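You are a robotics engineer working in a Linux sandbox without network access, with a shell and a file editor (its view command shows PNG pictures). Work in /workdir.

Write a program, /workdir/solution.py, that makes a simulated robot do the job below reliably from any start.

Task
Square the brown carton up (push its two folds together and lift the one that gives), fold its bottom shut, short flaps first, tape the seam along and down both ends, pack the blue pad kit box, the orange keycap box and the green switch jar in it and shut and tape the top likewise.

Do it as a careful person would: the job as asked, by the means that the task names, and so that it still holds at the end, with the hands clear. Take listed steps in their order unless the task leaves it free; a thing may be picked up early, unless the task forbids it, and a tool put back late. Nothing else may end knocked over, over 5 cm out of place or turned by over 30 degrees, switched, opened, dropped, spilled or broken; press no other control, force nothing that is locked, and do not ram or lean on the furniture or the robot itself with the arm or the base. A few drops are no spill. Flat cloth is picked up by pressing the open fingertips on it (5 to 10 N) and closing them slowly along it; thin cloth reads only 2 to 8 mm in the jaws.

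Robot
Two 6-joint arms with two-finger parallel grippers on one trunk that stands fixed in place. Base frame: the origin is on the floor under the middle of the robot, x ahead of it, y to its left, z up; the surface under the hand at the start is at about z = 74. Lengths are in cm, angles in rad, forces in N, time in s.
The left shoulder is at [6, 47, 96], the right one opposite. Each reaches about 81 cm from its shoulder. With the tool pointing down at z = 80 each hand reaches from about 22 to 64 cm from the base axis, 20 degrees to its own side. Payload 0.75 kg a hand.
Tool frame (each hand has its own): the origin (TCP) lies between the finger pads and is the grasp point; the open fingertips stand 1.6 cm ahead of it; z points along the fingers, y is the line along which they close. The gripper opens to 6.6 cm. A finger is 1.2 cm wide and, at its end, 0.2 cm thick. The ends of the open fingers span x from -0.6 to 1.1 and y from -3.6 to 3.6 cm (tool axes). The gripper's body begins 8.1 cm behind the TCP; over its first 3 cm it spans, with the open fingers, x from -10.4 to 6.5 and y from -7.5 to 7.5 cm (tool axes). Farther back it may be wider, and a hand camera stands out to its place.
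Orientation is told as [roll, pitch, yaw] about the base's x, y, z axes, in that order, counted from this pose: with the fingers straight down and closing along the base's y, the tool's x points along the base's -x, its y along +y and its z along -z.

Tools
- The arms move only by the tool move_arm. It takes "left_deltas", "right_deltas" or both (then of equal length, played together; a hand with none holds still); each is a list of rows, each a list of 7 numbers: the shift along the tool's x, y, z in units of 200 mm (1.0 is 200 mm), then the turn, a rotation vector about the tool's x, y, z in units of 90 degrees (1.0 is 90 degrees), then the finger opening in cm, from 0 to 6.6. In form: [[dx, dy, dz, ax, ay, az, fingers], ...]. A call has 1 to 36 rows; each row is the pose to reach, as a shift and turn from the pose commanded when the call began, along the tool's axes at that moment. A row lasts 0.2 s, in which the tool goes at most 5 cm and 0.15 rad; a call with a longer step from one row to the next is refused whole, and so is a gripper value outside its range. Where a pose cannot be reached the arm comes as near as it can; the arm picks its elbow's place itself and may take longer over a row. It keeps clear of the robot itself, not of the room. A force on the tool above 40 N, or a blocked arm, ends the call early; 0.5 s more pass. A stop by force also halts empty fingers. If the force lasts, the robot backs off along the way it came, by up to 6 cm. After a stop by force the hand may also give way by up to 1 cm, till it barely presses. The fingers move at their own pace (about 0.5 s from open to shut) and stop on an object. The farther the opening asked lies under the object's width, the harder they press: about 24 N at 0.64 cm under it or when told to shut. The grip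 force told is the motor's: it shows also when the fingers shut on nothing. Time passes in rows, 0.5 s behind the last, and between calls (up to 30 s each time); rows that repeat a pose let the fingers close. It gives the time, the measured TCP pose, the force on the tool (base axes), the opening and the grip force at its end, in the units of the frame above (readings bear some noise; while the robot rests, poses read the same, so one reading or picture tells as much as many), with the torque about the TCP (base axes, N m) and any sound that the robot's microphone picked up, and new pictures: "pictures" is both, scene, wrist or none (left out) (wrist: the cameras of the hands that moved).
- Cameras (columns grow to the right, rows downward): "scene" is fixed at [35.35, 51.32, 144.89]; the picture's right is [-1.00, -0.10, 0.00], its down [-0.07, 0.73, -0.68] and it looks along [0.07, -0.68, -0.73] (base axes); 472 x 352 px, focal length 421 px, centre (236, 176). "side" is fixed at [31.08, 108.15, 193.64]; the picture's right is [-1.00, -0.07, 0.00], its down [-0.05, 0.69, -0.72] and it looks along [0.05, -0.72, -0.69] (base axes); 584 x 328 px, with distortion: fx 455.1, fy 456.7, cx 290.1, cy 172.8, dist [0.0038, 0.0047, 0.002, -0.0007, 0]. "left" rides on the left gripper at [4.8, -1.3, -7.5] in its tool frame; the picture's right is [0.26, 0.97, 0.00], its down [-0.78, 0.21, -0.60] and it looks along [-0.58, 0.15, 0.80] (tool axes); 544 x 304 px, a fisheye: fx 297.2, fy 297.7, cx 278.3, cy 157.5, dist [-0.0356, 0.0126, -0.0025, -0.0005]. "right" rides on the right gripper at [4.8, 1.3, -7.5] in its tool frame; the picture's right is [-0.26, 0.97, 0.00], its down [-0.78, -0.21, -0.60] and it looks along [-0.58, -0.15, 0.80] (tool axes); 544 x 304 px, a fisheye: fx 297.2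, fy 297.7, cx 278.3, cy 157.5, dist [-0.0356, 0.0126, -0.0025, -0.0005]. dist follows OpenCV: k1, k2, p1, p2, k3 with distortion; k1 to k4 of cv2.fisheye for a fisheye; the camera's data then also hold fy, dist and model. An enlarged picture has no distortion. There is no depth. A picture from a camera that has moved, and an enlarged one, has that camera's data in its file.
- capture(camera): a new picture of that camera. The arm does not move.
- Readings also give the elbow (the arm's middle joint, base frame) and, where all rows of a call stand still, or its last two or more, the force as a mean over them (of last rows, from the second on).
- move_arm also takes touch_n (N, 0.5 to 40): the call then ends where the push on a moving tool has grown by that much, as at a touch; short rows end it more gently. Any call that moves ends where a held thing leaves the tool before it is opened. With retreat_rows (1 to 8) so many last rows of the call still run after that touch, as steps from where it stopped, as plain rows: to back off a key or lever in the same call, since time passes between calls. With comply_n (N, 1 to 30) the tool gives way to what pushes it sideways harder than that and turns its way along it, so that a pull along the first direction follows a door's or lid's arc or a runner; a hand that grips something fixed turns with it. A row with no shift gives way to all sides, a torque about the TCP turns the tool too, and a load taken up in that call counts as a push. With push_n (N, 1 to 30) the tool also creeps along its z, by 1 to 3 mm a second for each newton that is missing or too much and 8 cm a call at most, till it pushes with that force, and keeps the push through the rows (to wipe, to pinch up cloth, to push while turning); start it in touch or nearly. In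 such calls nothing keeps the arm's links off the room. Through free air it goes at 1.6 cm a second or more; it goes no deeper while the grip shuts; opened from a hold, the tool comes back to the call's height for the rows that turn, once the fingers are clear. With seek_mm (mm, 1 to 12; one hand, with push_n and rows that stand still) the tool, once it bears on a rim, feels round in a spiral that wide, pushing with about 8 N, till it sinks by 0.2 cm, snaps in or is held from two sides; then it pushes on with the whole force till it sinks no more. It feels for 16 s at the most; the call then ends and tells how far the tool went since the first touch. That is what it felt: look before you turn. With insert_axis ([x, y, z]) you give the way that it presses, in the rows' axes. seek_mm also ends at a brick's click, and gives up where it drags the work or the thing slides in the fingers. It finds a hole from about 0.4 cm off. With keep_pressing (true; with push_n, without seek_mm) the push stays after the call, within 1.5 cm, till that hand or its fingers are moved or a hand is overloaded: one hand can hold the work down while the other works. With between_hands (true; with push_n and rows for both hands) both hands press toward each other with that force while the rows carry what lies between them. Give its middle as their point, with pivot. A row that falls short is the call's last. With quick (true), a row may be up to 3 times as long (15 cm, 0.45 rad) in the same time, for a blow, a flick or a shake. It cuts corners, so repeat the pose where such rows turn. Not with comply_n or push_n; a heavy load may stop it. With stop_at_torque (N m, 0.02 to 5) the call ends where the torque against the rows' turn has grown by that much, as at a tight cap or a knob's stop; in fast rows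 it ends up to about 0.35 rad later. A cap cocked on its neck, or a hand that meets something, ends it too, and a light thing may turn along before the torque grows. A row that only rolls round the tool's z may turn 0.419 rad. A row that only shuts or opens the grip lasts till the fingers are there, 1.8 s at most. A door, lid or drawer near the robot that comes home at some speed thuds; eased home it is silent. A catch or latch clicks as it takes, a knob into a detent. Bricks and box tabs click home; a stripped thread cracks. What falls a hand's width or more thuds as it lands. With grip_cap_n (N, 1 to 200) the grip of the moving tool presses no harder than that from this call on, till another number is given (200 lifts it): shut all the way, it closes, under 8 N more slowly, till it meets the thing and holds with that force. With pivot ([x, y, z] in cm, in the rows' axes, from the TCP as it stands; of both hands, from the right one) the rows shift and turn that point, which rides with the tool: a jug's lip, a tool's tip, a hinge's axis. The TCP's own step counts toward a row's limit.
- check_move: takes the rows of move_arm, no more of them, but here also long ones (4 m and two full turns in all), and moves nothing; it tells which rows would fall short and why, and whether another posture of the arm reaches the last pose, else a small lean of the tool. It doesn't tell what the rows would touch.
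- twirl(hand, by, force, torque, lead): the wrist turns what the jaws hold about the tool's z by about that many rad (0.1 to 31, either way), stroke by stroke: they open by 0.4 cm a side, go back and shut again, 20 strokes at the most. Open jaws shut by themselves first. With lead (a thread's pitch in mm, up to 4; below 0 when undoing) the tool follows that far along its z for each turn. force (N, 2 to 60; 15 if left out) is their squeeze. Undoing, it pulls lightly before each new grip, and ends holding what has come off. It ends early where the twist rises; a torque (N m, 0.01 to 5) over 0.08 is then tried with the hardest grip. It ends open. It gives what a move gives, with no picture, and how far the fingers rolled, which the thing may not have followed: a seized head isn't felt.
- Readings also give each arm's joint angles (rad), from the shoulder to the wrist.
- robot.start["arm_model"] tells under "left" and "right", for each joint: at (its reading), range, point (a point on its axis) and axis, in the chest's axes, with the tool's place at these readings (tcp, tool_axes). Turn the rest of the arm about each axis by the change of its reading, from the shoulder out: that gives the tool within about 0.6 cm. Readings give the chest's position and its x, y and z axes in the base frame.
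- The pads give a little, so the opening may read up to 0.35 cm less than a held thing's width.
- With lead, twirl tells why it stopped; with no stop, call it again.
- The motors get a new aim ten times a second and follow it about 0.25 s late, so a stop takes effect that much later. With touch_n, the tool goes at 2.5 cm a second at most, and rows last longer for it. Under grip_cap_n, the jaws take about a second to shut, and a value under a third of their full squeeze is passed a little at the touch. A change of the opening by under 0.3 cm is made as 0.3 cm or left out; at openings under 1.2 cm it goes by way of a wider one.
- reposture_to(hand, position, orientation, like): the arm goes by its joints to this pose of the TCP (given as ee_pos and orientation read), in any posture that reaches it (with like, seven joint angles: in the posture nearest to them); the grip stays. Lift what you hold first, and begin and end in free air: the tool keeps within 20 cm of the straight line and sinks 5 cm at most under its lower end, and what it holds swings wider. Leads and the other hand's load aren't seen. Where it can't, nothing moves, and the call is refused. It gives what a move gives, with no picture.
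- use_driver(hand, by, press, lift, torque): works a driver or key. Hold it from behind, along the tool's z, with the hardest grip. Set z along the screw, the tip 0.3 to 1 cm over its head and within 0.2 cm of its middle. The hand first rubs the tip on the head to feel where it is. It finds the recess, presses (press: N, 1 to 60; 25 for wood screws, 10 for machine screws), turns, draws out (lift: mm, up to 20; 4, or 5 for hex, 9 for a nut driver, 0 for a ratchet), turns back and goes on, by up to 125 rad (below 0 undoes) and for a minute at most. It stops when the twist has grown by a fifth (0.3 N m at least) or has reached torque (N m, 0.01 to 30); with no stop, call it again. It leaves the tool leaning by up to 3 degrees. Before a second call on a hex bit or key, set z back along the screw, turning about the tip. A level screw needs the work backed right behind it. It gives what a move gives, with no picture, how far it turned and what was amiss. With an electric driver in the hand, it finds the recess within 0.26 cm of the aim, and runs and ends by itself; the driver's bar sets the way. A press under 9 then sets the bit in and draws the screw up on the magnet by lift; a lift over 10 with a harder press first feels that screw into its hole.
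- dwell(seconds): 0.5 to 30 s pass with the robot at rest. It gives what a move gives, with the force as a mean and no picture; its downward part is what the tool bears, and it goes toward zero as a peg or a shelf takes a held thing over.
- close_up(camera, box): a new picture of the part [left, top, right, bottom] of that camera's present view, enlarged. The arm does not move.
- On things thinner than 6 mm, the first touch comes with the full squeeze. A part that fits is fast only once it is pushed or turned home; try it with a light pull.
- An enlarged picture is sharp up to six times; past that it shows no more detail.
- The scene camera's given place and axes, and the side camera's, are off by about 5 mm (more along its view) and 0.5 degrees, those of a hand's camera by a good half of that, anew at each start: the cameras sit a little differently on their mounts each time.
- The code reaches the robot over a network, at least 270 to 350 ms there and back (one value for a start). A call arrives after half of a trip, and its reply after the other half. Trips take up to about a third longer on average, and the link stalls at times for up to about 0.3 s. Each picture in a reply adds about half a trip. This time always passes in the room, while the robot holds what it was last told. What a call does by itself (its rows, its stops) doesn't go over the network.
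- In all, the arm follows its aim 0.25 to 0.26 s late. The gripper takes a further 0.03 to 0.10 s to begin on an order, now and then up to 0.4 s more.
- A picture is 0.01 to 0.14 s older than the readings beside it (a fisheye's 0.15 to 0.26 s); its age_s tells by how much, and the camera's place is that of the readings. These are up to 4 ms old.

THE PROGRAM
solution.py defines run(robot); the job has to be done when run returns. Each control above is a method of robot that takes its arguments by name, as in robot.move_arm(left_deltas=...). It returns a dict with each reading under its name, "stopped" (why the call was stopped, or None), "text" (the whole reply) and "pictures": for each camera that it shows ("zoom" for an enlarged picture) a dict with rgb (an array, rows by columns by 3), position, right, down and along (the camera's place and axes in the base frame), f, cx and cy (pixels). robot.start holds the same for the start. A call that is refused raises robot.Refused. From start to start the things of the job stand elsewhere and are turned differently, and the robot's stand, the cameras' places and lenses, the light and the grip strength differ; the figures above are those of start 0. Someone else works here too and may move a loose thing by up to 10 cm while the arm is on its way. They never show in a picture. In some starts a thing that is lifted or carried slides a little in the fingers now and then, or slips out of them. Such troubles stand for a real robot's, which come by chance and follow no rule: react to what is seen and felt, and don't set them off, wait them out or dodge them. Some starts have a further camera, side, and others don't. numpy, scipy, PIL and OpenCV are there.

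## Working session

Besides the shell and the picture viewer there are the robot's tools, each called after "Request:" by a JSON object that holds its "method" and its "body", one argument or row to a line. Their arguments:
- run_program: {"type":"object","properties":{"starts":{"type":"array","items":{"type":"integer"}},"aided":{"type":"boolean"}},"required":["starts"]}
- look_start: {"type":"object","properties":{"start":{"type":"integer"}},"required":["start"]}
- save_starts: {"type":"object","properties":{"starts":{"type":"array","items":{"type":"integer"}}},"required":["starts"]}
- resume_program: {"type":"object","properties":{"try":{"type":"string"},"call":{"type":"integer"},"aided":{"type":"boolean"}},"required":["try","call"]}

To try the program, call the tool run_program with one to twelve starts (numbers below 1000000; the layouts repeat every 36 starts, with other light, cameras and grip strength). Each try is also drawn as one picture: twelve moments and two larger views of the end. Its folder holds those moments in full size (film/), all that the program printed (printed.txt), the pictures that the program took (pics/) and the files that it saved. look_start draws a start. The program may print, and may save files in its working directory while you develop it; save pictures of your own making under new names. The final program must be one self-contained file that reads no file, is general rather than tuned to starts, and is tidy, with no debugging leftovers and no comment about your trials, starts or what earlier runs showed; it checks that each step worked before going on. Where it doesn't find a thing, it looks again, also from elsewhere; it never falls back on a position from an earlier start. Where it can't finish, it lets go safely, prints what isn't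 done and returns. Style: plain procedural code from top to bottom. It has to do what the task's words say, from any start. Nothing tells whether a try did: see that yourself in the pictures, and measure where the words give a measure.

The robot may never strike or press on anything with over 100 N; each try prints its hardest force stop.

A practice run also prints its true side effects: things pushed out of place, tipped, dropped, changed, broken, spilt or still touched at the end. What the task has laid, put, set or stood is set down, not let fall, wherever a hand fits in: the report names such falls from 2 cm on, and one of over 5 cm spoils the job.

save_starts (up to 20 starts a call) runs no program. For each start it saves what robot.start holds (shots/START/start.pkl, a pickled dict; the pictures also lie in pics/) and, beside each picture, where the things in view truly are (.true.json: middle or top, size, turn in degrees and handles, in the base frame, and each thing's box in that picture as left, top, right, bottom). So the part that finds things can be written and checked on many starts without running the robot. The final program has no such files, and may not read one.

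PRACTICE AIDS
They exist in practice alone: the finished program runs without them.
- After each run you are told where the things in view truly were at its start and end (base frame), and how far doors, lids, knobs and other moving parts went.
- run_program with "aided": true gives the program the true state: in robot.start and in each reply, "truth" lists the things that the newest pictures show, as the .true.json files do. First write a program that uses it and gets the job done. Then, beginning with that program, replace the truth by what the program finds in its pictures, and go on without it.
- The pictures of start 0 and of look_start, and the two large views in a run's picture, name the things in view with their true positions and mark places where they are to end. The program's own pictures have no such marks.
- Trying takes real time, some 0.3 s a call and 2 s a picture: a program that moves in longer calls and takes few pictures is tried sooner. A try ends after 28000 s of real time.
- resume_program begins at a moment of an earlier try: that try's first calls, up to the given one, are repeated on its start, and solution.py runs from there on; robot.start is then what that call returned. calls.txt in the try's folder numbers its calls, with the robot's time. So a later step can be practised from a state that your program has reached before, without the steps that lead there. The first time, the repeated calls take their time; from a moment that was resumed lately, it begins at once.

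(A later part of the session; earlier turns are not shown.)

```bash
cd /workdir && cat src/devhead.py src/b_truth.py src/d_main.py build.py lg.sh
```

```text
import os, glob, pickle
from PIL import Image
np.set_printoptions(precision=1, suppress=True, linewidth=200)
DEV = {'n': 0, 'log': None, 'cam': {}, 'warn': set()}
def log(*a):
    if DEV['log'] is None: DEV['log'] = open('log.txt', 'w')
    print(*a, file=DEV['log'], flush=True)
def save(pic, name):
    DEV['n'] += 1
    Image.fromarray(pic['rgb']).save(f"s{DEV['n']:02d}_{str(name).replace(' ','_')}.png")
def zoom(name, p, half=25, cam='side'):
    rb = S['robot']
    if not S.get('side', 1): cam = 'scene'
    if cam not in DEV['cam']: DEV['cam'][cam] = rb.capture(camera=cam)['pictures'][cam]
    c = DEV['cam'][cam]; d = np.asarray(p, float) - c['position']; z = d @ c['along']
    u = np.array([c['cx'] + c['f'] * (d @ c['right']) / z, c['cy'] + c['f'] * (d @ c['down']) / z]); H, W = c['rgb'].shape[:2]
    h = min(half * c['f'] / z, H / 2); w = h * W / H
    u[0] = np.clip(u[0], w, W - w); u[1] = np.clip(u[1], h, H - h)
    save(rb.close_up(camera=cam, box=[int(u[0] - w), int(u[1] - h), int(u[0] + w), int(u[1] + h)])['pictures']['zoom'], name)
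def shot(name, cam):
    r = S['robot'].capture(camera=cam); save(r['pictures'][cam], name); return r
def st(name='', hands=HANDS):
    r = S['reply']
    for h in hands:
        p, R = pose(h)
        log(f"  {name} {h[0]} p={p} err={p - S['aim'][h][0]} F={np.round(r[h + '_ft_force'])} o={r[h + '_opening']} g={r[h + '_grasp_force']}")
class Spy:
    def __init__(s, rb): s.rb = rb; s.start = rb.start; s.Refused = rb.Refused; s.n = 0
    def __getattr__(s, name):
        f = getattr(s.rb, name)
        def g(**k):
            s.n += 1
            r = f(**k)
            for l in (r.get('text') or '').split('\n'):
                if 'out of reach' in l or 'heard' in l or 'left the' in l: log('  TEXT', s.n, l[:160])
            if r.get('stopped'): log('  STOPPED', s.n, r['stopped'][:110])
            return r
        return g
def mark(name):
    os.makedirs('state', exist_ok=True)
    pickle.dump({k: v for k, v in S.items() if k != 'robot'} | {'reply': {a: b for a, b in S['reply'].items() if a != 'pictures'}}, open(f"state/{S['robot'].n}.pkl", 'wb'))
    log(f"== {name} call {S['robot'].n} t={S['reply']['clock']:.0f}")
def start(robot, run=None, call=0):
    rb = Spy(robot)
    if run is None: begin(rb); S['side'] = 'side' in rb.start['pictures']
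    else:
        S.update(pickle.load(open(glob.glob(f'/workdir/runs/{run}*/state/{call}.pkl')[0], 'rb'))); S['robot'] = rb; rb.n = call
    return rb
HULL = np.array([(x, y, z) for x in (-6, -11.3) for y in (-2.2, 2.2) for z in (-9.5, -13.8)] + [(x, y, z) for x in (-2, 2) for y in (-7.5, 7.5) for z in (-8.1, -11.3)]
    + [(6.3, y, z) for y in (-2, 2) for z in (-7.3, -9.4)] + [(0, 0, 1.6)] + [(x, y, z) for x in (-2.3, 2.3) for y in (-2.3, 2.3) for z in (-15, -22)])
def platform(h, p, r):
    P = p + HULL @ r.T
    return np.maximum(P[:, 0] - 20.5, P[:, 2] - 84).min()
_lead = lead
def lead(h, p, r):
    q, d = joints(h, p, r), stretch(h, p, r)
    bad = [i for i in range(6) if q[i] < LOW[i] + .05 or q[i] > HIGH[i] - .05] + (['far'] if d > 59.3 else [])
    bad += ['body'] if platform(h, p, r) < 0 else []
    key = (h, tuple(bad), S['robot'].n)
    if bad and key not in DEV['warn']: DEV['warn'].add(key); log('  LIMIT', S['robot'].n, h, bad, p, np.round(q, 2).tolist(), round(d, 1))
    return _lead(h, p, r)


# ---------------------------------------------------------------- truth stubs (dev)
def things(cams=('side', 'scene')):
    T = {}
    for cam in cams:
        if cam == 'side' and not S.get('side', 1): continue
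        try:
            r = S['robot'].capture(camera=cam)
        except Exception:
            continue
        T.update({t['name']: t for t in r.get('truth') or []})
    S.setdefault('T', {}).update(T)
    return T


def box_truth(T):
    g = lambda n: T.get('brown carton ' + n)
    us = [s * vec(*g(n)['axis']) for n, s in (('front bottom flap', -1), ('front top flap', 1), ('back bottom flap', 1), ('back top flap', -1)) if g(n)]
    ws = [-vec(*g(n)['axis']) for n in ('left wall', 'back wall', 'right wall') if g(n)]
    u = unit(np.sum(us, 0)); w = unit(ws[0]); n = np.cross(u, w); th = shear(T)
    side = 15 * cos(th) * u + 15 * sin(th) * n
    if 'brown carton' in T: c = vec(*T['brown carton']['centre']) + 0.175 * n + side / 2
    elif g('back wall'): c = vec(*g('back wall')['centre']) - 0.175 * n - side / 2
    elif g('left wall'): c = vec(*g('left wall')['centre']) + 11.175 * u
    else: c = vec(*g('right wall')['centre']) - 11.175 * u
    return c, u, n, w


def shear(T):
    for k, f in (('left wall', 0), ('right wall', 0), ('back wall', 180)):
        if 'brown carton ' + k in T: return abs(f - T['brown carton ' + k]['now'])


def note(name, pic=None, half=22):
    T = things(); s = f"{name}: t={S['reply']['clock']:.0f} "
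    try:
        c, u, n, w = box_truth(T); s += f"c={c} az={heading(u):.0f} w={w} "
    except Exception: c = vec(36, -5, 85)
    for k, t in sorted(T.items()):
        if 'now' in t and ('flap' in k and abs(t['now']) > 2 or 'left wall' in k):
            x = k.split()[2:]; s += f"{x[0][:2]}{x[1][0].upper()}={t['now']:.0f} "
    log(s)
    if pic: zoom(name, c + 3 * UP if pic is True else pic, half, 'side')


def find_flat(c):
    return find_tube(c)[:2]


def find_tube(c):
    dump('tube', look_at(c + vec(0, -5, 0), 3))
    for cams in (('side', 'scene'), ('side', 'scene', 'left', 'right')):
        try:
            T = things(cams); c, u, n, w = box_truth(T); th = shear(T)
            return at(c, TABLE) - 7.5 * cos(th) * u, unit(at(u, 0)), th
        except Exception as e: log('truth?', e)


def snap(*cams):
    return {cam: S['robot'].capture(camera=cam)['pictures'][cam] for cam in cams}


def dump(name, pics):
    T = things(('side', 'scene') + tuple(k for k in pics if k != 'scene'))
    os.makedirs('data', exist_ok=True); DEV['d'] = DEV.get('d', 0) + 1
    pickle.dump(dict(name=name, pics=pics, truth=T, pose={h: pose(h) for h in HANDS}, aim=dict(S['aim']), gun=S.get('gun'), edge=S.get('edge'), call=S['robot'].n,
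                     opening={h: opening(h) for h in HANDS}, mount=S['mount']), open(f"data/{DEV['d']:02d}_{name}.pkl", 'wb'))


def find_standing(c, near, top, name):
    dump(name + ('_bottom' if top > 88 else '_top'), look_at(c, top - TABLE - 5))
    T = things(('side', 'scene', 'left', 'right')); c, u, n, w = box_truth(T)
    f = way(heading(near) + wrap(heading(u) - heading(near), 180))
    need(abs(w[2]) > 0.98 and (w[2] < 0) == (top > 88), 'not standing')
    return at(c, TABLE), f, flap_truth(T, f)


def flap_truth(T, f):
    c, u, n, w = box_truth(T); end = 'bottom' if w[2] < 0 else 'top'; s = np.sign(u @ f); t = np.sign(n @ np.cross(UP, f))
    names = ['left', 'right'][::int(s)] + ['back', 'front'][::int(t)]
    return np.array([(T.get(k) or S['T'].get(k) or {'now': 0})['now'] for k in (f'brown carton {x} {end} flap' for x in names)], float)


def find_item(name, pics, tag):
    dump(tag, pics)
    t = S['T'][name]
    S['items'][name] = at(t['centre'], TABLE), way(t['yaw'])
    return S['items'][name]


def look_for_item(name):
    p = S['items'][name][0]
    go_clear(left=look_pose('left', vec(max(p[0] - 16, 18), max(p[1], 10) + 8, TABLE + 36), p))
    find_item(name, snap('left', 'scene'), 'look_' + name.split()[0])


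def find_gun():
    t = things(('right', 'side', 'scene')).get('red tape gun') or S['T'].get('red tape gun')
    for p in ((30, -42, 108), (28, -55, 108), (36, -50, 108), (42, -45, 108)):
        if t is None:
            travel(right=(vec(*p), DOWN_AXES, OPEN))
            t = things(('right',)).get('red tape gun')
    t = t or S['T']['red tape gun']
    return at(t['centre'], TABLE), way(t['yaw'])


def need(ok, what):
    if not ok:
        raise Failed(what)


def flaps(*names):
    T = things(); end = 'bottom' if box_truth(T)[3][2] < 0 else 'top'
    return [T[k]['now'] for k in (f'brown carton {n} {end} flap' for n in names) if k in T] or [90]


def flap_note(step, place):
    """Where the outer fingertips are on the real carton: inward of the hinge, along the hinge, above it."""
    c0, f0, top, long = place
    T = things(); c, u, n, w = box_truth(T); f = way(heading(f0) + wrap(heading(u) - heading(f0), 180)); l = np.cross(UP, f)
    end = 'bottom' if w[2] < 0 else 'top'
    s = f"   {[round(v[0]) for v in step.values()]} dc=({(c - c0) @ f0:.1f},{(c - c0) @ np.cross(UP, f0):.1f}) daz={heading(f) - heading(f0):.0f} sh={shear(T):.0f}" + (f' tip={np.degrees(np.arccos(abs(w[2]))):.0f}' if abs(w[2]) < .999 else '')
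    for h in step:
        inward = -SIDE[h] * l if long else SIDE[h] * f
        k = min((k for k in T if k.endswith(end + ' flap') and (k.split()[2] in ('front', 'back')) == long), key=lambda k: (vec(*T[k]['centre']) - c) @ inward, default=None)
        p, r = pose(h); e = p - S['aim'][h][0]
        q = p + r @ vec(0.4, -np.sign(r[:, 1] @ inward) * opening(h) / 2, 1.6) - (at(c, top - BOARD * (1 if long else 2)) - (WIDTH if long else LENGTH) / 2 * inward)
        x, z = q @ inward, q[2]
        s += f" | {h[0]} {T[k]['now'] if k else 999:.0f} tip r={np.hypot(x, z):.1f} a={np.degrees(np.arctan2(x, z)):.0f} s={q @ np.cross(UP, inward):.1f} e=({e @ inward:.1f},{e @ np.cross(UP, inward):.1f},{e[2]:.1f}) o={opening(h):.1f}"
    log(s)


def run(robot):
    robot = start(robot)
    try:
        job()
    except Exception as e:
        import traceback
        log('FAILED', e if isinstance(e, Failed) else traceback.format_exc()[-700:])


EDGES = [23,28,18,18,28,18,28,18,18,23,23,19,23,23,28,23,23,23,28,33,19,18,23,26,18,28,18,23,23,18,28,18,18,18,23,23]


def job():
    S['edge'] = S.get('edge') or EDGES[int(os.getcwd().split('start')[-1]) % 36]
    c, u = find_flat(vec(41, -9, TABLE))
    go_clear(left=look_pose('left', vec(21, 27, 120), vec(42, 10, TABLE)), right=look_pose('right', vec(24, -40, 118), vec(46, -46, TABLE)))
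    dump('survey1', snap('left', 'right', 'scene'))
    go_clear(left=look_pose('left', vec(24, 36, 120), vec(44, 28, TABLE)), right=look_pose('right', vec(22, -18, 118), vec(33, -18, TABLE)))
    dump('survey2', snap('left', 'right', 'scene'))
    gun, nose = find_gun()
    S['items'] = {n: (at(S['T'][n]['centre'], TABLE), way(S['T'][n]['yaw'])) for n in ITEMS}
    goal = squaring_place(gun, nose)
    rest('right')
    clear_room(work_room(c, u, goal), outline(c, u, -11, 26, -13, 13))
    c, u, angle = find_tube(c)
    mark('cleared')
    for _ in range(3):
        if np.linalg.norm(c - goal) < 1.5 and abs(heading(u) + 90) < 4:
            break
        drag(c, u, goal)
        c, u, angle = find_tube(goal)
        log('dragged', c, round(heading(u)), goal)
    mark('dragged')
    for fork in (1.0, 0.8, 1.25, 1.0):
        square(c, u, angle, fork)
        c, u, angle = find_tube(c + vec(0, 5, 0))
        note('squared'); mark('squared')
        if angle > 76:
            break
    rest('left')
    need(76 < angle < 105, 'square')
    stand_up(c, u, angle)
    note('standing'); mark('standing')
    flip(*close_end('bottom', *stand_ready('bottom')))
    note('flipped'); mark('flipped')
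    place = stand_ready('top')
    spread_longs(*place)
    mark('spread')
    for name in ITEMS:
        pack(name, place)
    note('packed', True, 14); mark('packed')
    close_end('top', *place)
    log('DONE')
import sys
parts=sys.argv[1:] or ['a_motion','devhead','b_truth','c_job','d_main']
open('/workdir/solution.py','w').write(''.join(open(f'/workdir/src/{p}.py').read() for p in parts))
#!/bin/bash
# usage: lg.sh RUN [from-pattern] [grep -v pattern]
cd /workdir; for d in runs/$1*; do echo "#### $d"; sed -n "/${2:-.}/,\$p" $d/log.txt | grep -vE "${3:-^aside|took|^flat}" | sed -E "s/(ba|fr|le|ri)[BT]=-?[01] //g; s/ +/ /g; s/\[ /[/g" | cut -c1-170; done
```

```bash
cd /workdir && sed -n 308,362p src/c_job.py; python3 build.py
```

```text
    move(right=[shifted('right', u + 1.5 * UP), shifted('right', 3 * u + 5 * UP)], step=0.8)


def stand_up(c, u, angle):
    """Takes the lying tube by its upper wall and stands it bottom up on the work place."""
    w = np.cross(UP, u)
    r = axes(w, u)
    middle = c + 7.5 * cos(angle) * u + (BOARD + 7.5 * sin(angle)) * UP
    edge = c + 15 * cos(angle) * u + (BOARD * 1.5 + 15 * sin(angle)) * UP - (WALL / 2 + FLAP) * w
    travel(right=(*within_reach('right', at(c, 101) - 5 * w + 12 * u, axes(-UP, u - w)), OPEN))

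    def enter(depth, rise=0.0):
        poses = [(edge + depth * w + (rise - max(depth, 0) / 2 * tan(dip)) * UP, turn(-u, dip) @ r) for dip in range(0, 27, 2)]
        return next((p for p in poses if reachable('right', *p)), poses[-1])

    if move(right=[enter(-3.5, 6), enter(-3.5, 0.8)] + [enter(d) for d in (-1, 2, 5, 7, 8.6)], step=1.5):
        return move(right=[enter(-3.5, 0.8), enter(-3.5, 8)], step=1.5)
    fingers(0, ['right'])
    st('pinch', ['right'])  #dev
    place, f, _ = work_place('bottom')
    via, yaw = vec(34, -10, TABLE), wrap(heading(-f) - heading(u))

    def carry(p, height, pitch, spin=0.0):
        m = turn(UP, spin) @ turn(-u, pitch)
        return at(p, TABLE + height) + m @ (edge + 8.6 * w - middle), m @ r

    path = [carry(middle + t * (via - middle), h, a) for t, h, a in ((0, 9.9, 0), (0.4, 13.9, 15), (0.8, 15.9, 35), (1, 16.4, 55), (1, 16.2, 75), (1, 15.4, 90))]
    move(right=path + [carry(via + t * (place - via), 15.4, 90, t * yaw) for t in (0.33, 0.66, 1)], step=2)
    move(right=carry(place, WALL / 2 + FLAP - 0.3, 90, yaw), step=0.7)
    fingers(3, ['right'])
    move(right=shifted('right', 13 * UP))


def shift_carton(c, f, top, goal, g):
    """Takes the open carton by its right long flap and wall and sets it down where it should stand."""
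    def grip(p, f, rise):
        return at(p, top + FLAP - BOARD - 7.5 + rise) - (WIDTH + BOARD) / 2 * np.cross(UP, f), axes(-UP, -f)

    travel(right=(*within_reach('right', *grip(c, f, 12)), OPEN))
    settle(['right'])
    move(right=[within_reach('right', *grip(c, f, 8)), grip(c, f, 0)], step=1.5)
    fingers(0, ['right'])
    move(right=[grip(c, f, 1.2), grip(goal, g, 1.2), grip(goal, g, -0.2)], step=1)
    fingers(4, ['right'])
    move(right=within_reach('right', *grip(goal, g, 13)))


# ---------------------------------------------------------------- flaps

def flap_pose(hand, c, f, top, long, angle, radius, g, lean, back, rise=0.0):
    """The hand's pose that has its outer fingertip on a flap, leaning outward and toward the shoulder; and the flap's own way."""
    inward = -SIDE[hand] * np.cross(UP, f) if long else SIDE[hand] * f
    x = -f if long else SIDE[hand] * np.cross(UP, f)
    hinge = at(c, top - BOARD * (1 if long else 2)) - (WIDTH if long else LENGTH) / 2 * inward
    along, out = sin(angle) * inward + cos(angle) * UP, sin(angle) * UP - cos(angle) * inward
```

Request:
{"method": "run_program", "body": {
  "starts": [100,101,103,108,109,127],
  "aided": true
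}}

```text
start 100: the program ran to its end; ended at 621 s after 577 calls; force stops 1, the hardest at 49 N; side effects: none; picture: runs/064_start100/film.png
truly, at the start (base frame, cm): brown carton middle [46.4, -6.2, 74.2], turned -106.0 degrees; blue pad kit box middle [32.9, 18.1, 75.9], turned 38.0 degrees; brown carton inside top [42.1, -5.0, 81.8], turned -106.0 degrees; orange keycap box middle [46.5, 24.4, 75.3], turned -93.0 degrees; green switch jar middle [55.3, 18.2, 76.2], turned -100.0 degrees; brown carton back bottom flap middle [33.8, -18.3, 75.1], turned to 0.0 degrees (shut 90.0, open 0.0); brown carton front bottom flap middle [37.8, -3.8, 74.2], turned to 0.0 degrees (shut 90.0, open 0.0); brown carton right bottom flap middle [33.2, -21.7, 74.4], turned to -0.0 degrees (shut 90.0, open 0.0); brown carton left bottom flap middle [39.2, -0.6, 74.8], turned to 0.0 degrees (shut 90.0, open 0.0); brown carton back wall middle [42.3, -20.7, 75.1], turned to 178.0 degrees (shut 90.0, open 0.0); brown carton right wall middle [41.4, -24.1, 74.4], turned to 2.0 degrees (shut 90.0, open 0.0); brown carton left wall middle [47.3, -2.9, 74.8], turned to 2.0 degrees (shut 90.0, open 0.0); brown carton back top flap middle [50.9, -23.1, 75.1], turned to 0.0 degrees (shut 90.0, open 0.0); green plug middle [43.4, 48.5, 74.5], turned -90.0 degrees; brown carton right top flap middle [49.5, -26.4, 74.4], turned to -0.0 degrees (shut 90.0, open 0.0); brown carton front top flap middle [54.9, -8.7, 74.2], turned to 0.0 degrees (shut 90.0, open 0.0)
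truly, at the end (base frame, cm): brown carton middle [30.3, -15.7, 86.6], turned -171.0 degrees; blue pad kit box middle [32.6, 26.4, 75.9], turned 1.0 degrees; brown carton inside top [31.5, -23.3, 91.1], turned -171.0 degrees; orange keycap box middle [48.6, 27.2, 75.3], turned 2.0 degrees; green switch jar middle [57.6, 23.5, 76.5], turned -25.0 degrees; brown carton right bottom flap middle [24.0, -24.7, 91.2], turned to 91.3 degrees (shut 90.0, open 0.0); brown carton back bottom flap middle [31.7, -28.1, 94.2], turned to 49.2 degrees (shut 90.0, open 0.0); brown carton front bottom flap middle [30.4, -16.3, 95.5], turned to 9.1 degrees (shut 90.0, open 0.0); brown carton right wall middle [20.2, -25.1, 86.6], turned to 87.4 degrees (shut 90.0, open 0.0); brown carton back wall middle [32.1, -31.0, 86.6], turned to 92.6 degrees (shut 90.0, open 0.0); brown carton left bottom flap middle [38.5, -22.0, 91.3], turned to 90.3 degrees (shut 90.0, open 0.0); brown carton right top flap middle [20.2, -25.1, 78.2], turned to -0.0 degrees (shut 90.0, open 0.0); brown carton left wall middle [42.3, -21.5, 86.6], turned to 87.4 degrees (shut 90.0, open 0.0); brown carton back top flap middle [32.1, -30.9, 77.8], turned to 1.6 degrees (shut 90.0, open 0.0); brown carton front top flap middle [30.3, -15.7, 77.8], turned to 0.1 degrees (shut 90.0, open 0.0); brown carton left top flap middle [42.2, -21.6, 78.2], turned to 1.3 degrees (shut 90.0, open 0.0)
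truly, parts that move: brown carton back bottom flap turns from 90 (shut) to 0 (open) degrees: 0 at the start, -2.2 to 90.4 on the way, 49.2 at the end; brown carton front bottom flap turns from 90 (shut) to 0 (open) degrees: 0 at the start, -2.9 to 22.7 on the way, 9.1 at the end; brown carton right bottom flap turns from 90 (shut) to 0 (open) degrees: -0 at the start, -0 to 152.7 on the way, 91.3 at the end; brown carton left bottom flap turns from 90 (shut) to 0 (open) degrees: 0 at the start, 0 to 152.2 on the way, 90.3 at the end; brown carton back wall turns from 90 (shut) to 0 (open) degrees: 178 at the start, 45 to 178 on the way, 92.6 at the end; brown carton right wall turns from 90 (shut) to 0 (open) degrees: 2 at the start, 2 to 135 on the way, 87.4 at the end; brown carton left wall turns from 90 (shut) to 0 (open) degrees: 2 at the start, 2 to 135 on the way, 87.4 at the end; brown carton back top flap turns from 90 (shut) to 0 (open) degrees: 0 at the start, -4.3 to 14.5 on the way, 1.6 at the end

start 101: the program ran to its end; ended at 1351 s after 1180 calls; force stops 1, the hardest at 48 N; side effects: keycap box was dropped, not set down; orange keycap box was let fall 5 cm into its place; picture: runs/064_start101/film.png
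truly, at the start (base frame, cm): brown carton middle [43.1, 2.8, 74.2], turned -86.0 degrees; blue pad kit box middle [25.8, 18.0, 75.9], turned -99.0 degrees; brown carton inside top [38.6, 2.4, 81.8], turned -86.0 degrees; orange keycap box middle [39.2, 25.6, 75.3], turned -46.0 degrees; green switch jar middle [51.8, 18.7, 76.2], turned -100.0 degrees; brown carton back bottom flap middle [35.3, -12.8, 75.1], turned to 0.0 degrees (shut 90.0, open 0.0); brown carton right bottom flap middle [36.0, -16.3, 74.4], turned to -0.0 degrees (shut 90.0, open 0.0); brown carton back wall middle [44.2, -12.2, 75.1], turned to 178.0 degrees (shut 90.0, open 0.0); brown carton front bottom flap middle [34.2, 2.1, 74.2], turned to 0.0 degrees (shut 90.0, open 0.0); brown carton right wall middle [44.5, -15.7, 74.4], turned to 2.0 degrees (shut 90.0, open 0.0); brown carton left bottom flap middle [34.4, 5.6, 74.8], turned to 0.0 degrees (shut 90.0, open 0.0); brown carton left wall middle [42.8, 6.3, 74.8], turned to 2.0 degrees (shut 90.0, open 0.0); brown carton back top flap middle [53.1, -11.5, 75.1], turned to 0.0 degrees (shut 90.0, open 0.0); brown carton right top flap middle [52.9, -15.1, 74.4], turned to -0.0 degrees (shut 90.0, open 0.0); brown carton front top flap middle [52.0, 3.4, 74.2], turned to 0.0 degrees (shut 90.0, open 0.0); brown carton left top flap middle [51.3, 6.9, 74.8], turned to 0.0 degrees (shut 90.0, open 0.0)
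truly, at the end (base frame, cm): brown carton middle [35.6, 5.3, 79.2], turned 0.0 degrees; blue pad kit box middle [29.8, -1.9, 76.6], turned -89.0 degrees; orange keycap box middle [44.0, -2.3, 76.0], turned -90.0 degrees; brown carton front top flap middle [35.6, 1.5, 84.3], turned to 90.3 degrees (shut 90.0, open 0.0); brown carton right top flap middle [43.1, -2.4, 83.9], turned to 89.9 degrees (shut 90.0, open 0.0); brown carton left top flap middle [28.3, -2.2, 83.9], turned to 89.9 degrees (shut 90.0, open 0.0); brown carton back top flap middle [35.8, -6.2, 84.3], turned to 90.2 degrees (shut 90.0, open 0.0); brown carton right wall middle [46.9, -2.4, 79.2], turned to 89.0 degrees (shut 90.0, open 0.0); leaflet middle [68.5, -12.5, 87.3], turned -89.0 degrees; brown carton left wall middle [24.5, -2.3, 79.2], turned to 89.0 degrees (shut 90.0, open 0.0); brown carton back wall middle [35.8, -10.0, 79.2], turned to 91.0 degrees (shut 90.0, open 0.0); brown carton back bottom flap middle [35.8, -6.2, 74.2], turned to 90.0 degrees (shut 90.0, open 0.0); red tape gun middle [52.1, -46.5, 76.9], turned -9.0 degrees; green plug middle [38.4, 48.5, 74.5], turned -90.0 degrees
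truly, parts that move: brown carton back bottom flap turns from 90 (shut) to 0 (open) degrees: 0 at the start, -3.3 to 90.3 on the way, 90 at the end; brown carton right bottom flap turns from 90 (shut) to 0 (open) degrees: -0 at the start, -0 to 153.1 on the way, 89.7 at the end; brown carton back wall turns from 90 (shut) to 0 (open) degrees: 178 at the start, 45 to 178 on the way, 91 at the end; brown carton front bottom flap turns from 90 (shut) to 0 (open) degrees: 0 at the start, -4.1 to 90.3 on the way, 90 at the end; brown carton right wall turns from 90 (shut) to 0 (open) degrees: 2 at the start, 2 to 135 on the way, 89 at the end; brown carton left bottom flap turns from 90 (shut) to 0 (open) degrees: 0 at the start, 0 to 146.6 on the way, 89.8 at the end; brown carton left wall turns from 90 (shut) to 0 (open) degrees: 2 at the start, 2 to 135 on the way, 89 at the end; brown carton back top flap turns from 90 (shut) to 0 (open) degrees: 0 at the start, -64.9 to 90.3 on the way, 90.2 at the end

start 103: the program ran to its end; ended at 1228 s after 1112 calls; force stops 2, the hardest at 47 N; side effects: none; picture: runs/064_start103/film.png
truly, at the start (base frame, cm): brown carton middle [39.8, -22.2, 74.2], turned -86.0 degrees; blue pad kit box middle [25.6, 5.5, 75.9], turned 62.0 degrees; brown carton inside top [35.3, -22.5, 81.8], turned -86.0 degrees; orange keycap box middle [39.8, 4.9, 75.3], turned 64.0 degrees; green switch jar middle [50.4, 1.7, 76.2], turned -97.0 degrees; blue plug middle [38.2, 67.1, 74.4], turned -90.0 degrees; yellow plug middle [38.1, 71.8, 74.4], turned -90.0 degrees; number pad middle [49.8, 68.6, 76.1], turned -90.0 degrees; main keyboard half middle [49.8, 54.7, 76.1], turned -90.0 degrees; blue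 cable middle [27.6, 57.7, 74.2]; blue plug middle [38.1, 48.2, 74.4], turned -90.0 degrees; green plug middle [38.4, 43.5, 74.5], turned -90.0 degrees; brown carton back wall middle [40.9, -37.1, 75.1], turned to 178.0 degrees (shut 90.0, open 0.0); second keyboard half middle [49.8, 38.7, 76.1], turned -90.0 degrees; brown carton back bottom flap middle [32.0, -37.7, 75.1], turned to 0.0 degrees (shut 90.0, open 0.0); brown carton back top flap middle [49.7, -36.5, 75.1], turned to 0.0 degrees (shut 90.0, open 0.0)
truly, at the end (base frame, cm): brown carton middle [36.5, 3.3, 79.2], turned -13.0 degrees; orange keycap box middle [40.9, -6.0, 76.0], turned 76.0 degrees; green switch jar middle [34.3, -6.4, 76.6], turned -154.0 degrees; brown carton front top flap middle [35.6, -0.4, 84.3], turned to 90.3 degrees (shut 90.0, open 0.0); brown carton right top flap middle [42.0, -6.0, 83.9], turned to 90.0 degrees (shut 90.0, open 0.0); brown carton left top flap middle [27.8, -2.4, 83.9], turned to 90.0 degrees (shut 90.0, open 0.0); brown carton back top flap middle [34.2, -8.0, 84.3], turned to 90.2 degrees (shut 90.0, open 0.0); brown carton right wall middle [45.8, -6.8, 79.2], turned to 88.3 degrees (shut 90.0, open 0.0); brown carton right bottom flap middle [42.0, -6.0, 74.5], turned to 89.7 degrees (shut 90.0, open 0.0); leaflet middle [68.5, -16.8, 87.3], turned -101.0 degrees; brown carton left wall middle [24.0, -1.7, 79.2], turned to 88.3 degrees (shut 90.0, open 0.0); brown carton back wall middle [33.3, -11.8, 79.2], turned to 91.7 degrees (shut 90.0, open 0.0); brown carton back bottom flap middle [34.2, -8.0, 74.2], turned to 90.0 degrees (shut 90.0, open 0.0); green plug middle [38.4, 33.5, 74.5], turned -90.0 degrees; second keyboard half middle [49.8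, 38.7, 76.1], turned -90.0 degrees; green cable middle [28.8, 38.5, 74.3]
truly, parts that move: brown carton back wall turns from 90 (shut) to 0 (open) degrees: 178 at the start, 50.8 to 178 on the way, 91.7 at the end; brown carton back bottom flap turns from 90 (shut) to 0 (open) degrees: 0 at the start, -6.2 to 90.5 on the way, 90 at the end; brown carton back top flap turns from 90 (shut) to 0 (open) degrees: 0 at the start, -55.5 to 90.3 on the way, 90.2 at the end; brown carton left wall turns from 90 (shut) to 0 (open) degrees: 2 at the start, 2 to 129.2 on the way, 88.3 at the end; brown carton front bottom flap turns from 90 (shut) to 0 (open) degrees: 0 at the start, -6.9 to 90.5 on the way, 90 at the end; brown carton left bottom flap turns from 90 (shut) to 0 (open) degrees: 0 at the start, 0 to 149.4 on the way, 89.8 at the end; brown carton left top flap turns from 90 (shut) to 0 (open) degrees: 0 at the start, -0.3 to 127.8 on the way, 90 at the end; brown carton front top flap turns from 90 (shut) to 0 (open) degrees: 0 at the start, -55.2 to 90.3 on the way, 90.3 at the end

start 108: the program ran to its end; ended at 812 s after 721 calls; force stops 0; side effects: none; picture: runs/064_start108/film.png
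truly, at the start (base frame, cm): brown carton middle [39.6, -15.0, 74.2], turned -97.0 degrees; blue pad kit box middle [33.4, 8.4, 75.9], turned 163.0 degrees; brown carton inside top [35.2, -14.4, 81.8], turned -97.0 degrees; orange keycap box middle [45.7, 14.4, 75.3], turned -87.0 degrees; green switch jar middle [53.6, 9.1, 76.2], turned -69.0 degrees; brown carton left bottom flap middle [31.6, -10.4, 74.8], turned to 0.0 degrees (shut 90.0, open 0.0); brown carton front bottom flap middle [30.8, -13.9, 74.2], turned to 0.0 degrees (shut 90.0, open 0.0); brown carton left wall middle [40.0, -11.5, 74.8], turned to 2.0 degrees (shut 90.0, open 0.0); brown carton back bottom flap middle [28.9, -28.7, 75.1], turned to 0.0 degrees (shut 90.0, open 0.0); brown carton back wall middle [37.7, -29.8, 75.1], turned to 178.0 degrees (shut 90.0, open 0.0); brown carton right bottom flap middle [28.9, -32.3, 74.4], turned to -0.0 degrees (shut 90.0, open 0.0); brown carton left top flap middle [48.5, -12.5, 74.8], turned to 0.0 degrees (shut 90.0, open 0.0); brown carton front top flap middle [48.4, -16.1, 74.2], turned to 0.0 degrees (shut 90.0, open 0.0); brown carton back top flap middle [46.5, -31.0, 75.1], turned to 0.0 degrees (shut 90.0, open 0.0); green plug middle [43.4, 38.5, 74.5], turned -90.0 degrees; green cable middle [33.8, 43.5, 74.3]
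truly, at the end (base frame, cm): brown carton middle [41.7, -22.3, 79.2], turned -111.0 degrees; blue pad kit box middle [33.3, 25.5, 75.9], turned -179.0 degrees; brown carton inside top [34.5, -19.5, 74.8], turned -111.0 degrees; orange keycap box middle [49.0, 20.9, 75.3], turned -90.0 degrees; green switch jar middle [57.2, 27.1, 76.3], turned -59.0 degrees; brown carton back top flap middle [27.5, -16.6, 88.1], turned to 1.0 degrees (shut 90.0, open 0.0); brown carton right top flap middle [30.5, -29.8, 87.7], turned to 0.6 degrees (shut 90.0, open 0.0); brown carton left top flap middle [38.6, -9.1, 87.7], turned to 0.9 degrees (shut 90.0, open 0.0); brown carton front top flap middle [41.6, -22.3, 88.1], turned to 1.1 degrees (shut 90.0, open 0.0); brown carton back wall middle [27.4, -16.6, 79.2], turned to 89.7 degrees (shut 90.0, open 0.0); brown carton right wall middle [30.5, -29.9, 79.2], turned to 90.3 degrees (shut 90.0, open 0.0); brown carton left wall middle [38.6, -9.0, 79.2], turned to 90.3 degrees (shut 90.0, open 0.0); brown carton back bottom flap middle [31.0, -18.0, 74.2], turned to 90.2 degrees (shut 90.0, open 0.0); brown carton right bottom flap middle [31.9, -26.3, 74.6], turned to 89.9 degrees (shut 90.0, open 0.0); brown carton left bottom flap middle [37.2, -12.6, 74.6], turned to 89.9 degrees (shut 90.0, open 0.0); brown carton front bottom flap middle [38.1, -20.9, 74.2], turned to 90.2 degrees (shut 90.0, open 0.0)
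truly, parts that move: brown carton left bottom flap turns from 90 (shut) to 0 (open) degrees: 0 at the start, 0 to 145.1 on the way, 89.9 at the end; brown carton front bottom flap turns from 90 (shut) to 0 (open) degrees: 0 at the start, -5.1 to 90.3 on the way, 90.2 at the end; brown carton left wall turns from 90 (shut) to 0 (open) degrees: 2 at the start, 2 to 135 on the way, 90.3 at the end; brown carton back bottom flap turns from 90 (shut) to 0 (open) degrees: 0 at the start, -6.4 to 90.4 on the way, 90.2 at the end; brown carton back wall turns from 90 (shut) to 0 (open) degrees: 178 at the start, 45 to 178 on the way, 89.7 at the end; brown carton right bottom flap turns from 90 (shut) to 0 (open) degrees: -0 at the start, -0 to 156.6 on the way, 89.9 at the end; brown carton left top flap turns from 90 (shut) to 0 (open) degrees: 0 at the start, 0 to 0.9 on the way, 0.9 at the end; brown carton front top flap turns from 90 (shut) to 0 (open) degrees: 0 at the start, -1.5 to 7.2 on the way, 1.1 at the end

start 109: the program ran to its end; ended at 1379 s after 1186 calls; force stops 0; side effects: keycap box was dropped, not set down; orange keycap box was let fall 5 cm into its place; picture: runs/064_start109/film.png
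truly, at the start (base frame, cm): brown carton middle [46.6, -10.5, 74.2], turned -107.0 degrees; blue pad kit box middle [38.6, 10.1, 75.9], turned 55.0 degrees; brown carton inside top [42.4, -9.1, 81.8], turned -107.0 degrees; orange keycap box middle [48.8, 17.7, 75.3], turned -93.0 degrees; green switch jar middle [59.0, 9.5, 76.2], turned -95.0 degrees; brown carton back bottom flap middle [33.7, -22.1, 75.1], turned to 0.0 degrees (shut 90.0, open 0.0); brown carton back wall middle [42.2, -24.8, 75.1], turned to 178.0 degrees (shut 90.0, open 0.0); brown carton right bottom flap middle [33.0, -25.6, 74.4], turned to -0.0 degrees (shut 90.0, open 0.0); brown carton right wall middle [41.1, -28.1, 74.4], turned to 2.0 degrees (shut 90.0, open 0.0); brown carton front bottom flap middle [38.2, -7.8, 74.2], turned to 0.0 degrees (shut 90.0, open 0.0); brown carton back top flap middle [50.7, -27.4, 75.1], turned to 0.0 degrees (shut 90.0, open 0.0); brown carton left bottom flap middle [39.6, -4.6, 74.8], turned to 0.0 degrees (shut 90.0, open 0.0); brown carton left wall middle [47.7, -7.1, 74.8], turned to 2.0 degrees (shut 90.0, open 0.0); brown carton right top flap middle [49.2, -30.7, 74.4], turned to -0.0 degrees (shut 90.0, open 0.0); brown carton front top flap middle [55.1, -13.1, 74.2], turned to 0.0 degrees (shut 90.0, open 0.0); brown carton left top flap middle [55.8, -9.6, 74.8], turned to 0.0 degrees (shut 90.0, open 0.0)
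truly, at the end (base frame, cm): brown carton middle [36.7, 6.0, 79.2], turned -6.0 degrees; blue pad kit box middle [30.4, -1.3, 76.6], turned 84.0 degrees; orange keycap box middle [44.2, -3.1, 76.0], turned -95.0 degrees; green switch jar middle [36.7, -3.3, 76.6], turned -164.0 degrees; brown carton front top flap middle [36.3, 2.2, 84.3], turned to 90.3 degrees (shut 90.0, open 0.0); brown carton right top flap middle [43.2, -2.5, 83.9], turned to 90.0 degrees (shut 90.0, open 0.0); brown carton left top flap middle [28.5, -0.9, 83.9], turned to 90.0 degrees (shut 90.0, open 0.0); brown carton back top flap middle [35.4, -5.5, 84.3], turned to 90.2 degrees (shut 90.0, open 0.0); brown carton right wall middle [47.0, -2.9, 79.2], turned to 90.2 degrees (shut 90.0, open 0.0); brown carton front bottom flap middle [36.3, 2.2, 74.2], turned to 90.0 degrees (shut 90.0, open 0.0); brown carton right bottom flap middle [43.2, -2.5, 74.5], turned to 89.7 degrees (shut 90.0, open 0.0); brown carton left wall middle [24.7, -0.4, 79.2], turned to 90.2 degrees (shut 90.0, open 0.0); brown carton back wall middle [35.0, -9.3, 79.2], turned to 89.8 degrees (shut 90.0, open 0.0); brown carton left bottom flap middle [28.5, -0.9, 74.5], turned to 89.7 degrees (shut 90.0, open 0.0); brown carton back bottom flap middle [35.4, -5.5, 74.2], turned to 90.0 degrees (shut 90.0, open 0.0); leaflet middle [74.6, -14.3, 87.3], turned -90.0 degrees
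truly, parts that move: brown carton back bottom flap turns from 90 (shut) to 0 (open) degrees: 0 at the start, -5.3 to 90.4 on the way, 90 at the end; brown carton back wall turns from 90 (shut) to 0 (open) degrees: 178 at the start, 45.4 to 178 on the way, 89.8 at the end; brown carton right bottom flap turns from 90 (shut) to 0 (open) degrees: -0 at the start, -0 to 152.7 on the way, 89.7 at the end; brown carton right wall turns from 90 (shut) to 0 (open) degrees: 2 at the start, 2 to 134.6 on the way, 90.2 at the end; brown carton front bottom flap turns from 90 (shut) to 0 (open) degrees: 0 at the start, -6.2 to 90.3 on the way, 90 at the end; brown carton back top flap turns from 90 (shut) to 0 (open) degrees: 0 at the start, -57.7 to 90.3 on the way, 90.2 at the end; brown carton left bottom flap turns from 90 (shut) to 0 (open) degrees: 0 at the start, 0 to 148 on the way, 89.7 at the end; brown carton left wall turns from 90 (shut) to 0 (open) degrees: 2 at the start, 2 to 134.6 on the way, 90.2 at the end

start 127: the program ran to its end; ended at 492 s after 409 calls; force stops 0; side effects: none; picture: runs/064_start127/film.png
truly, at the start (base frame, cm): brown carton middle [48.2, -4.4, 74.2], turned -87.0 degrees; blue pad kit box middle [47.5, 16.2, 75.9], turned 89.0 degrees; brown carton inside top [43.8, -4.7, 81.8], turned -87.0 degrees; orange keycap box middle [57.3, 15.6, 75.3], turned 97.0 degrees; green switch jar middle [66.1, 15.2, 76.2], turned -113.0 degrees; brown carton front bottom flap middle [39.4, -4.9, 74.2], turned to 0.0 degrees (shut 90.0, open 0.0); brown carton left bottom flap middle [39.5, -1.4, 74.8], turned to 0.0 degrees (shut 90.0, open 0.0); brown carton back bottom flap middle [40.2, -19.9, 75.1],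 turned to 0.0 degrees (shut 90.0, open 0.0); brown carton left wall middle [48.0, -0.9, 74.8], turned to 2.0 degrees (shut 90.0, open 0.0); brown carton back wall middle [49.1, -19.4, 75.1], turned to 178.0 degrees (shut 90.0, open 0.0); brown carton left top flap middle [56.5, -0.4, 74.8], turned to 0.0 degrees (shut 90.0, open 0.0); green cable middle [43.8, 53.5, 74.3]; brown carton front top flap middle [57.1, -3.9, 74.2], turned to 0.0 degrees (shut 90.0, open 0.0); brown carton back top flap middle [57.9, -18.9, 75.1], turned to 0.0 degrees (shut 90.0, open 0.0)
truly, at the end (base frame, cm): brown carton middle [52.8, 8.9, 74.2], turned -103.0 degrees; blue pad kit box middle [46.0, 28.1, 75.9], turned -157.0 degrees; brown carton inside top [48.4, 9.9, 81.8], turned -103.0 degrees; orange keycap box middle [58.9, 25.6, 75.3], turned 92.0 degrees; green switch jar middle [54.0, 33.1, 76.3], turned -148.0 degrees; brown carton back bottom flap middle [41.0, -2.9, 79.6], turned to 0.1 degrees (shut 90.0, open 0.0); brown carton right bottom flap middle [40.5, -6.9, 76.7], turned to -0.2 degrees (shut 90.0, open 0.0); brown carton back wall middle [49.7, -4.9, 79.6], turned to 160.4 degrees (shut 90.0, open 0.0); brown carton right wall middle [48.8, -8.8, 76.7], turned to 19.6 degrees (shut 90.0, open 0.0); brown carton left bottom flap middle [45.4, 14.7, 77.0], turned to 0.3 degrees (shut 90.0, open 0.0); brown carton back top flap middle [58.3, -6.8, 79.6], turned to 0.4 degrees (shut 90.0, open 0.0); brown carton front bottom flap middle [44.1, 10.9, 74.2], turned to 0.7 degrees (shut 90.0, open 0.0); brown carton right top flap middle [57.1, -10.6, 76.7], turned to -0.1 degrees (shut 90.0, open 0.0); brown carton left wall middle [53.7, 12.8, 77.1], turned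 to 19.6 degrees (shut 90.0, open 0.0)
truly, parts that move: brown carton front bottom flap turns from 90 (shut) to 0 (open) degrees: 0 at the start, 0 to 0.8 on the way, 0.7 at the end; brown carton left bottom flap turns from 90 (shut) to 0 (open) degrees: 0 at the start, 0 to 0.4 on the way, 0.3 at the end; brown carton back bottom flap turns from 90 (shut) to 0 (open) degrees: 0 at the start, 0 to 0.1 on the way, 0.1 at the end; brown carton left wall turns from 90 (shut) to 0 (open) degrees: 2 at the start, 2 to 60.2 on the way, 19.6 at the end; brown carton back wall turns from 90 (shut) to 0 (open) degrees: 178 at the start, 119.9 to 178 on the way, 160.4 at the end; brown carton left top flap turns from 90 (shut) to 0 (open) degrees: 0 at the start, 0 to 0.2 on the way, 0.1 at the end; brown carton front top flap turns from 90 (shut) to 0 (open) degrees: 0 at the start, 0 to 1.2 on the way, 0.8 at the end; brown carton back top flap turns from 90 (shut) to 0 (open) degrees: 0 at the start, 0 to 0.4 on the way, 0.4 at the end
```

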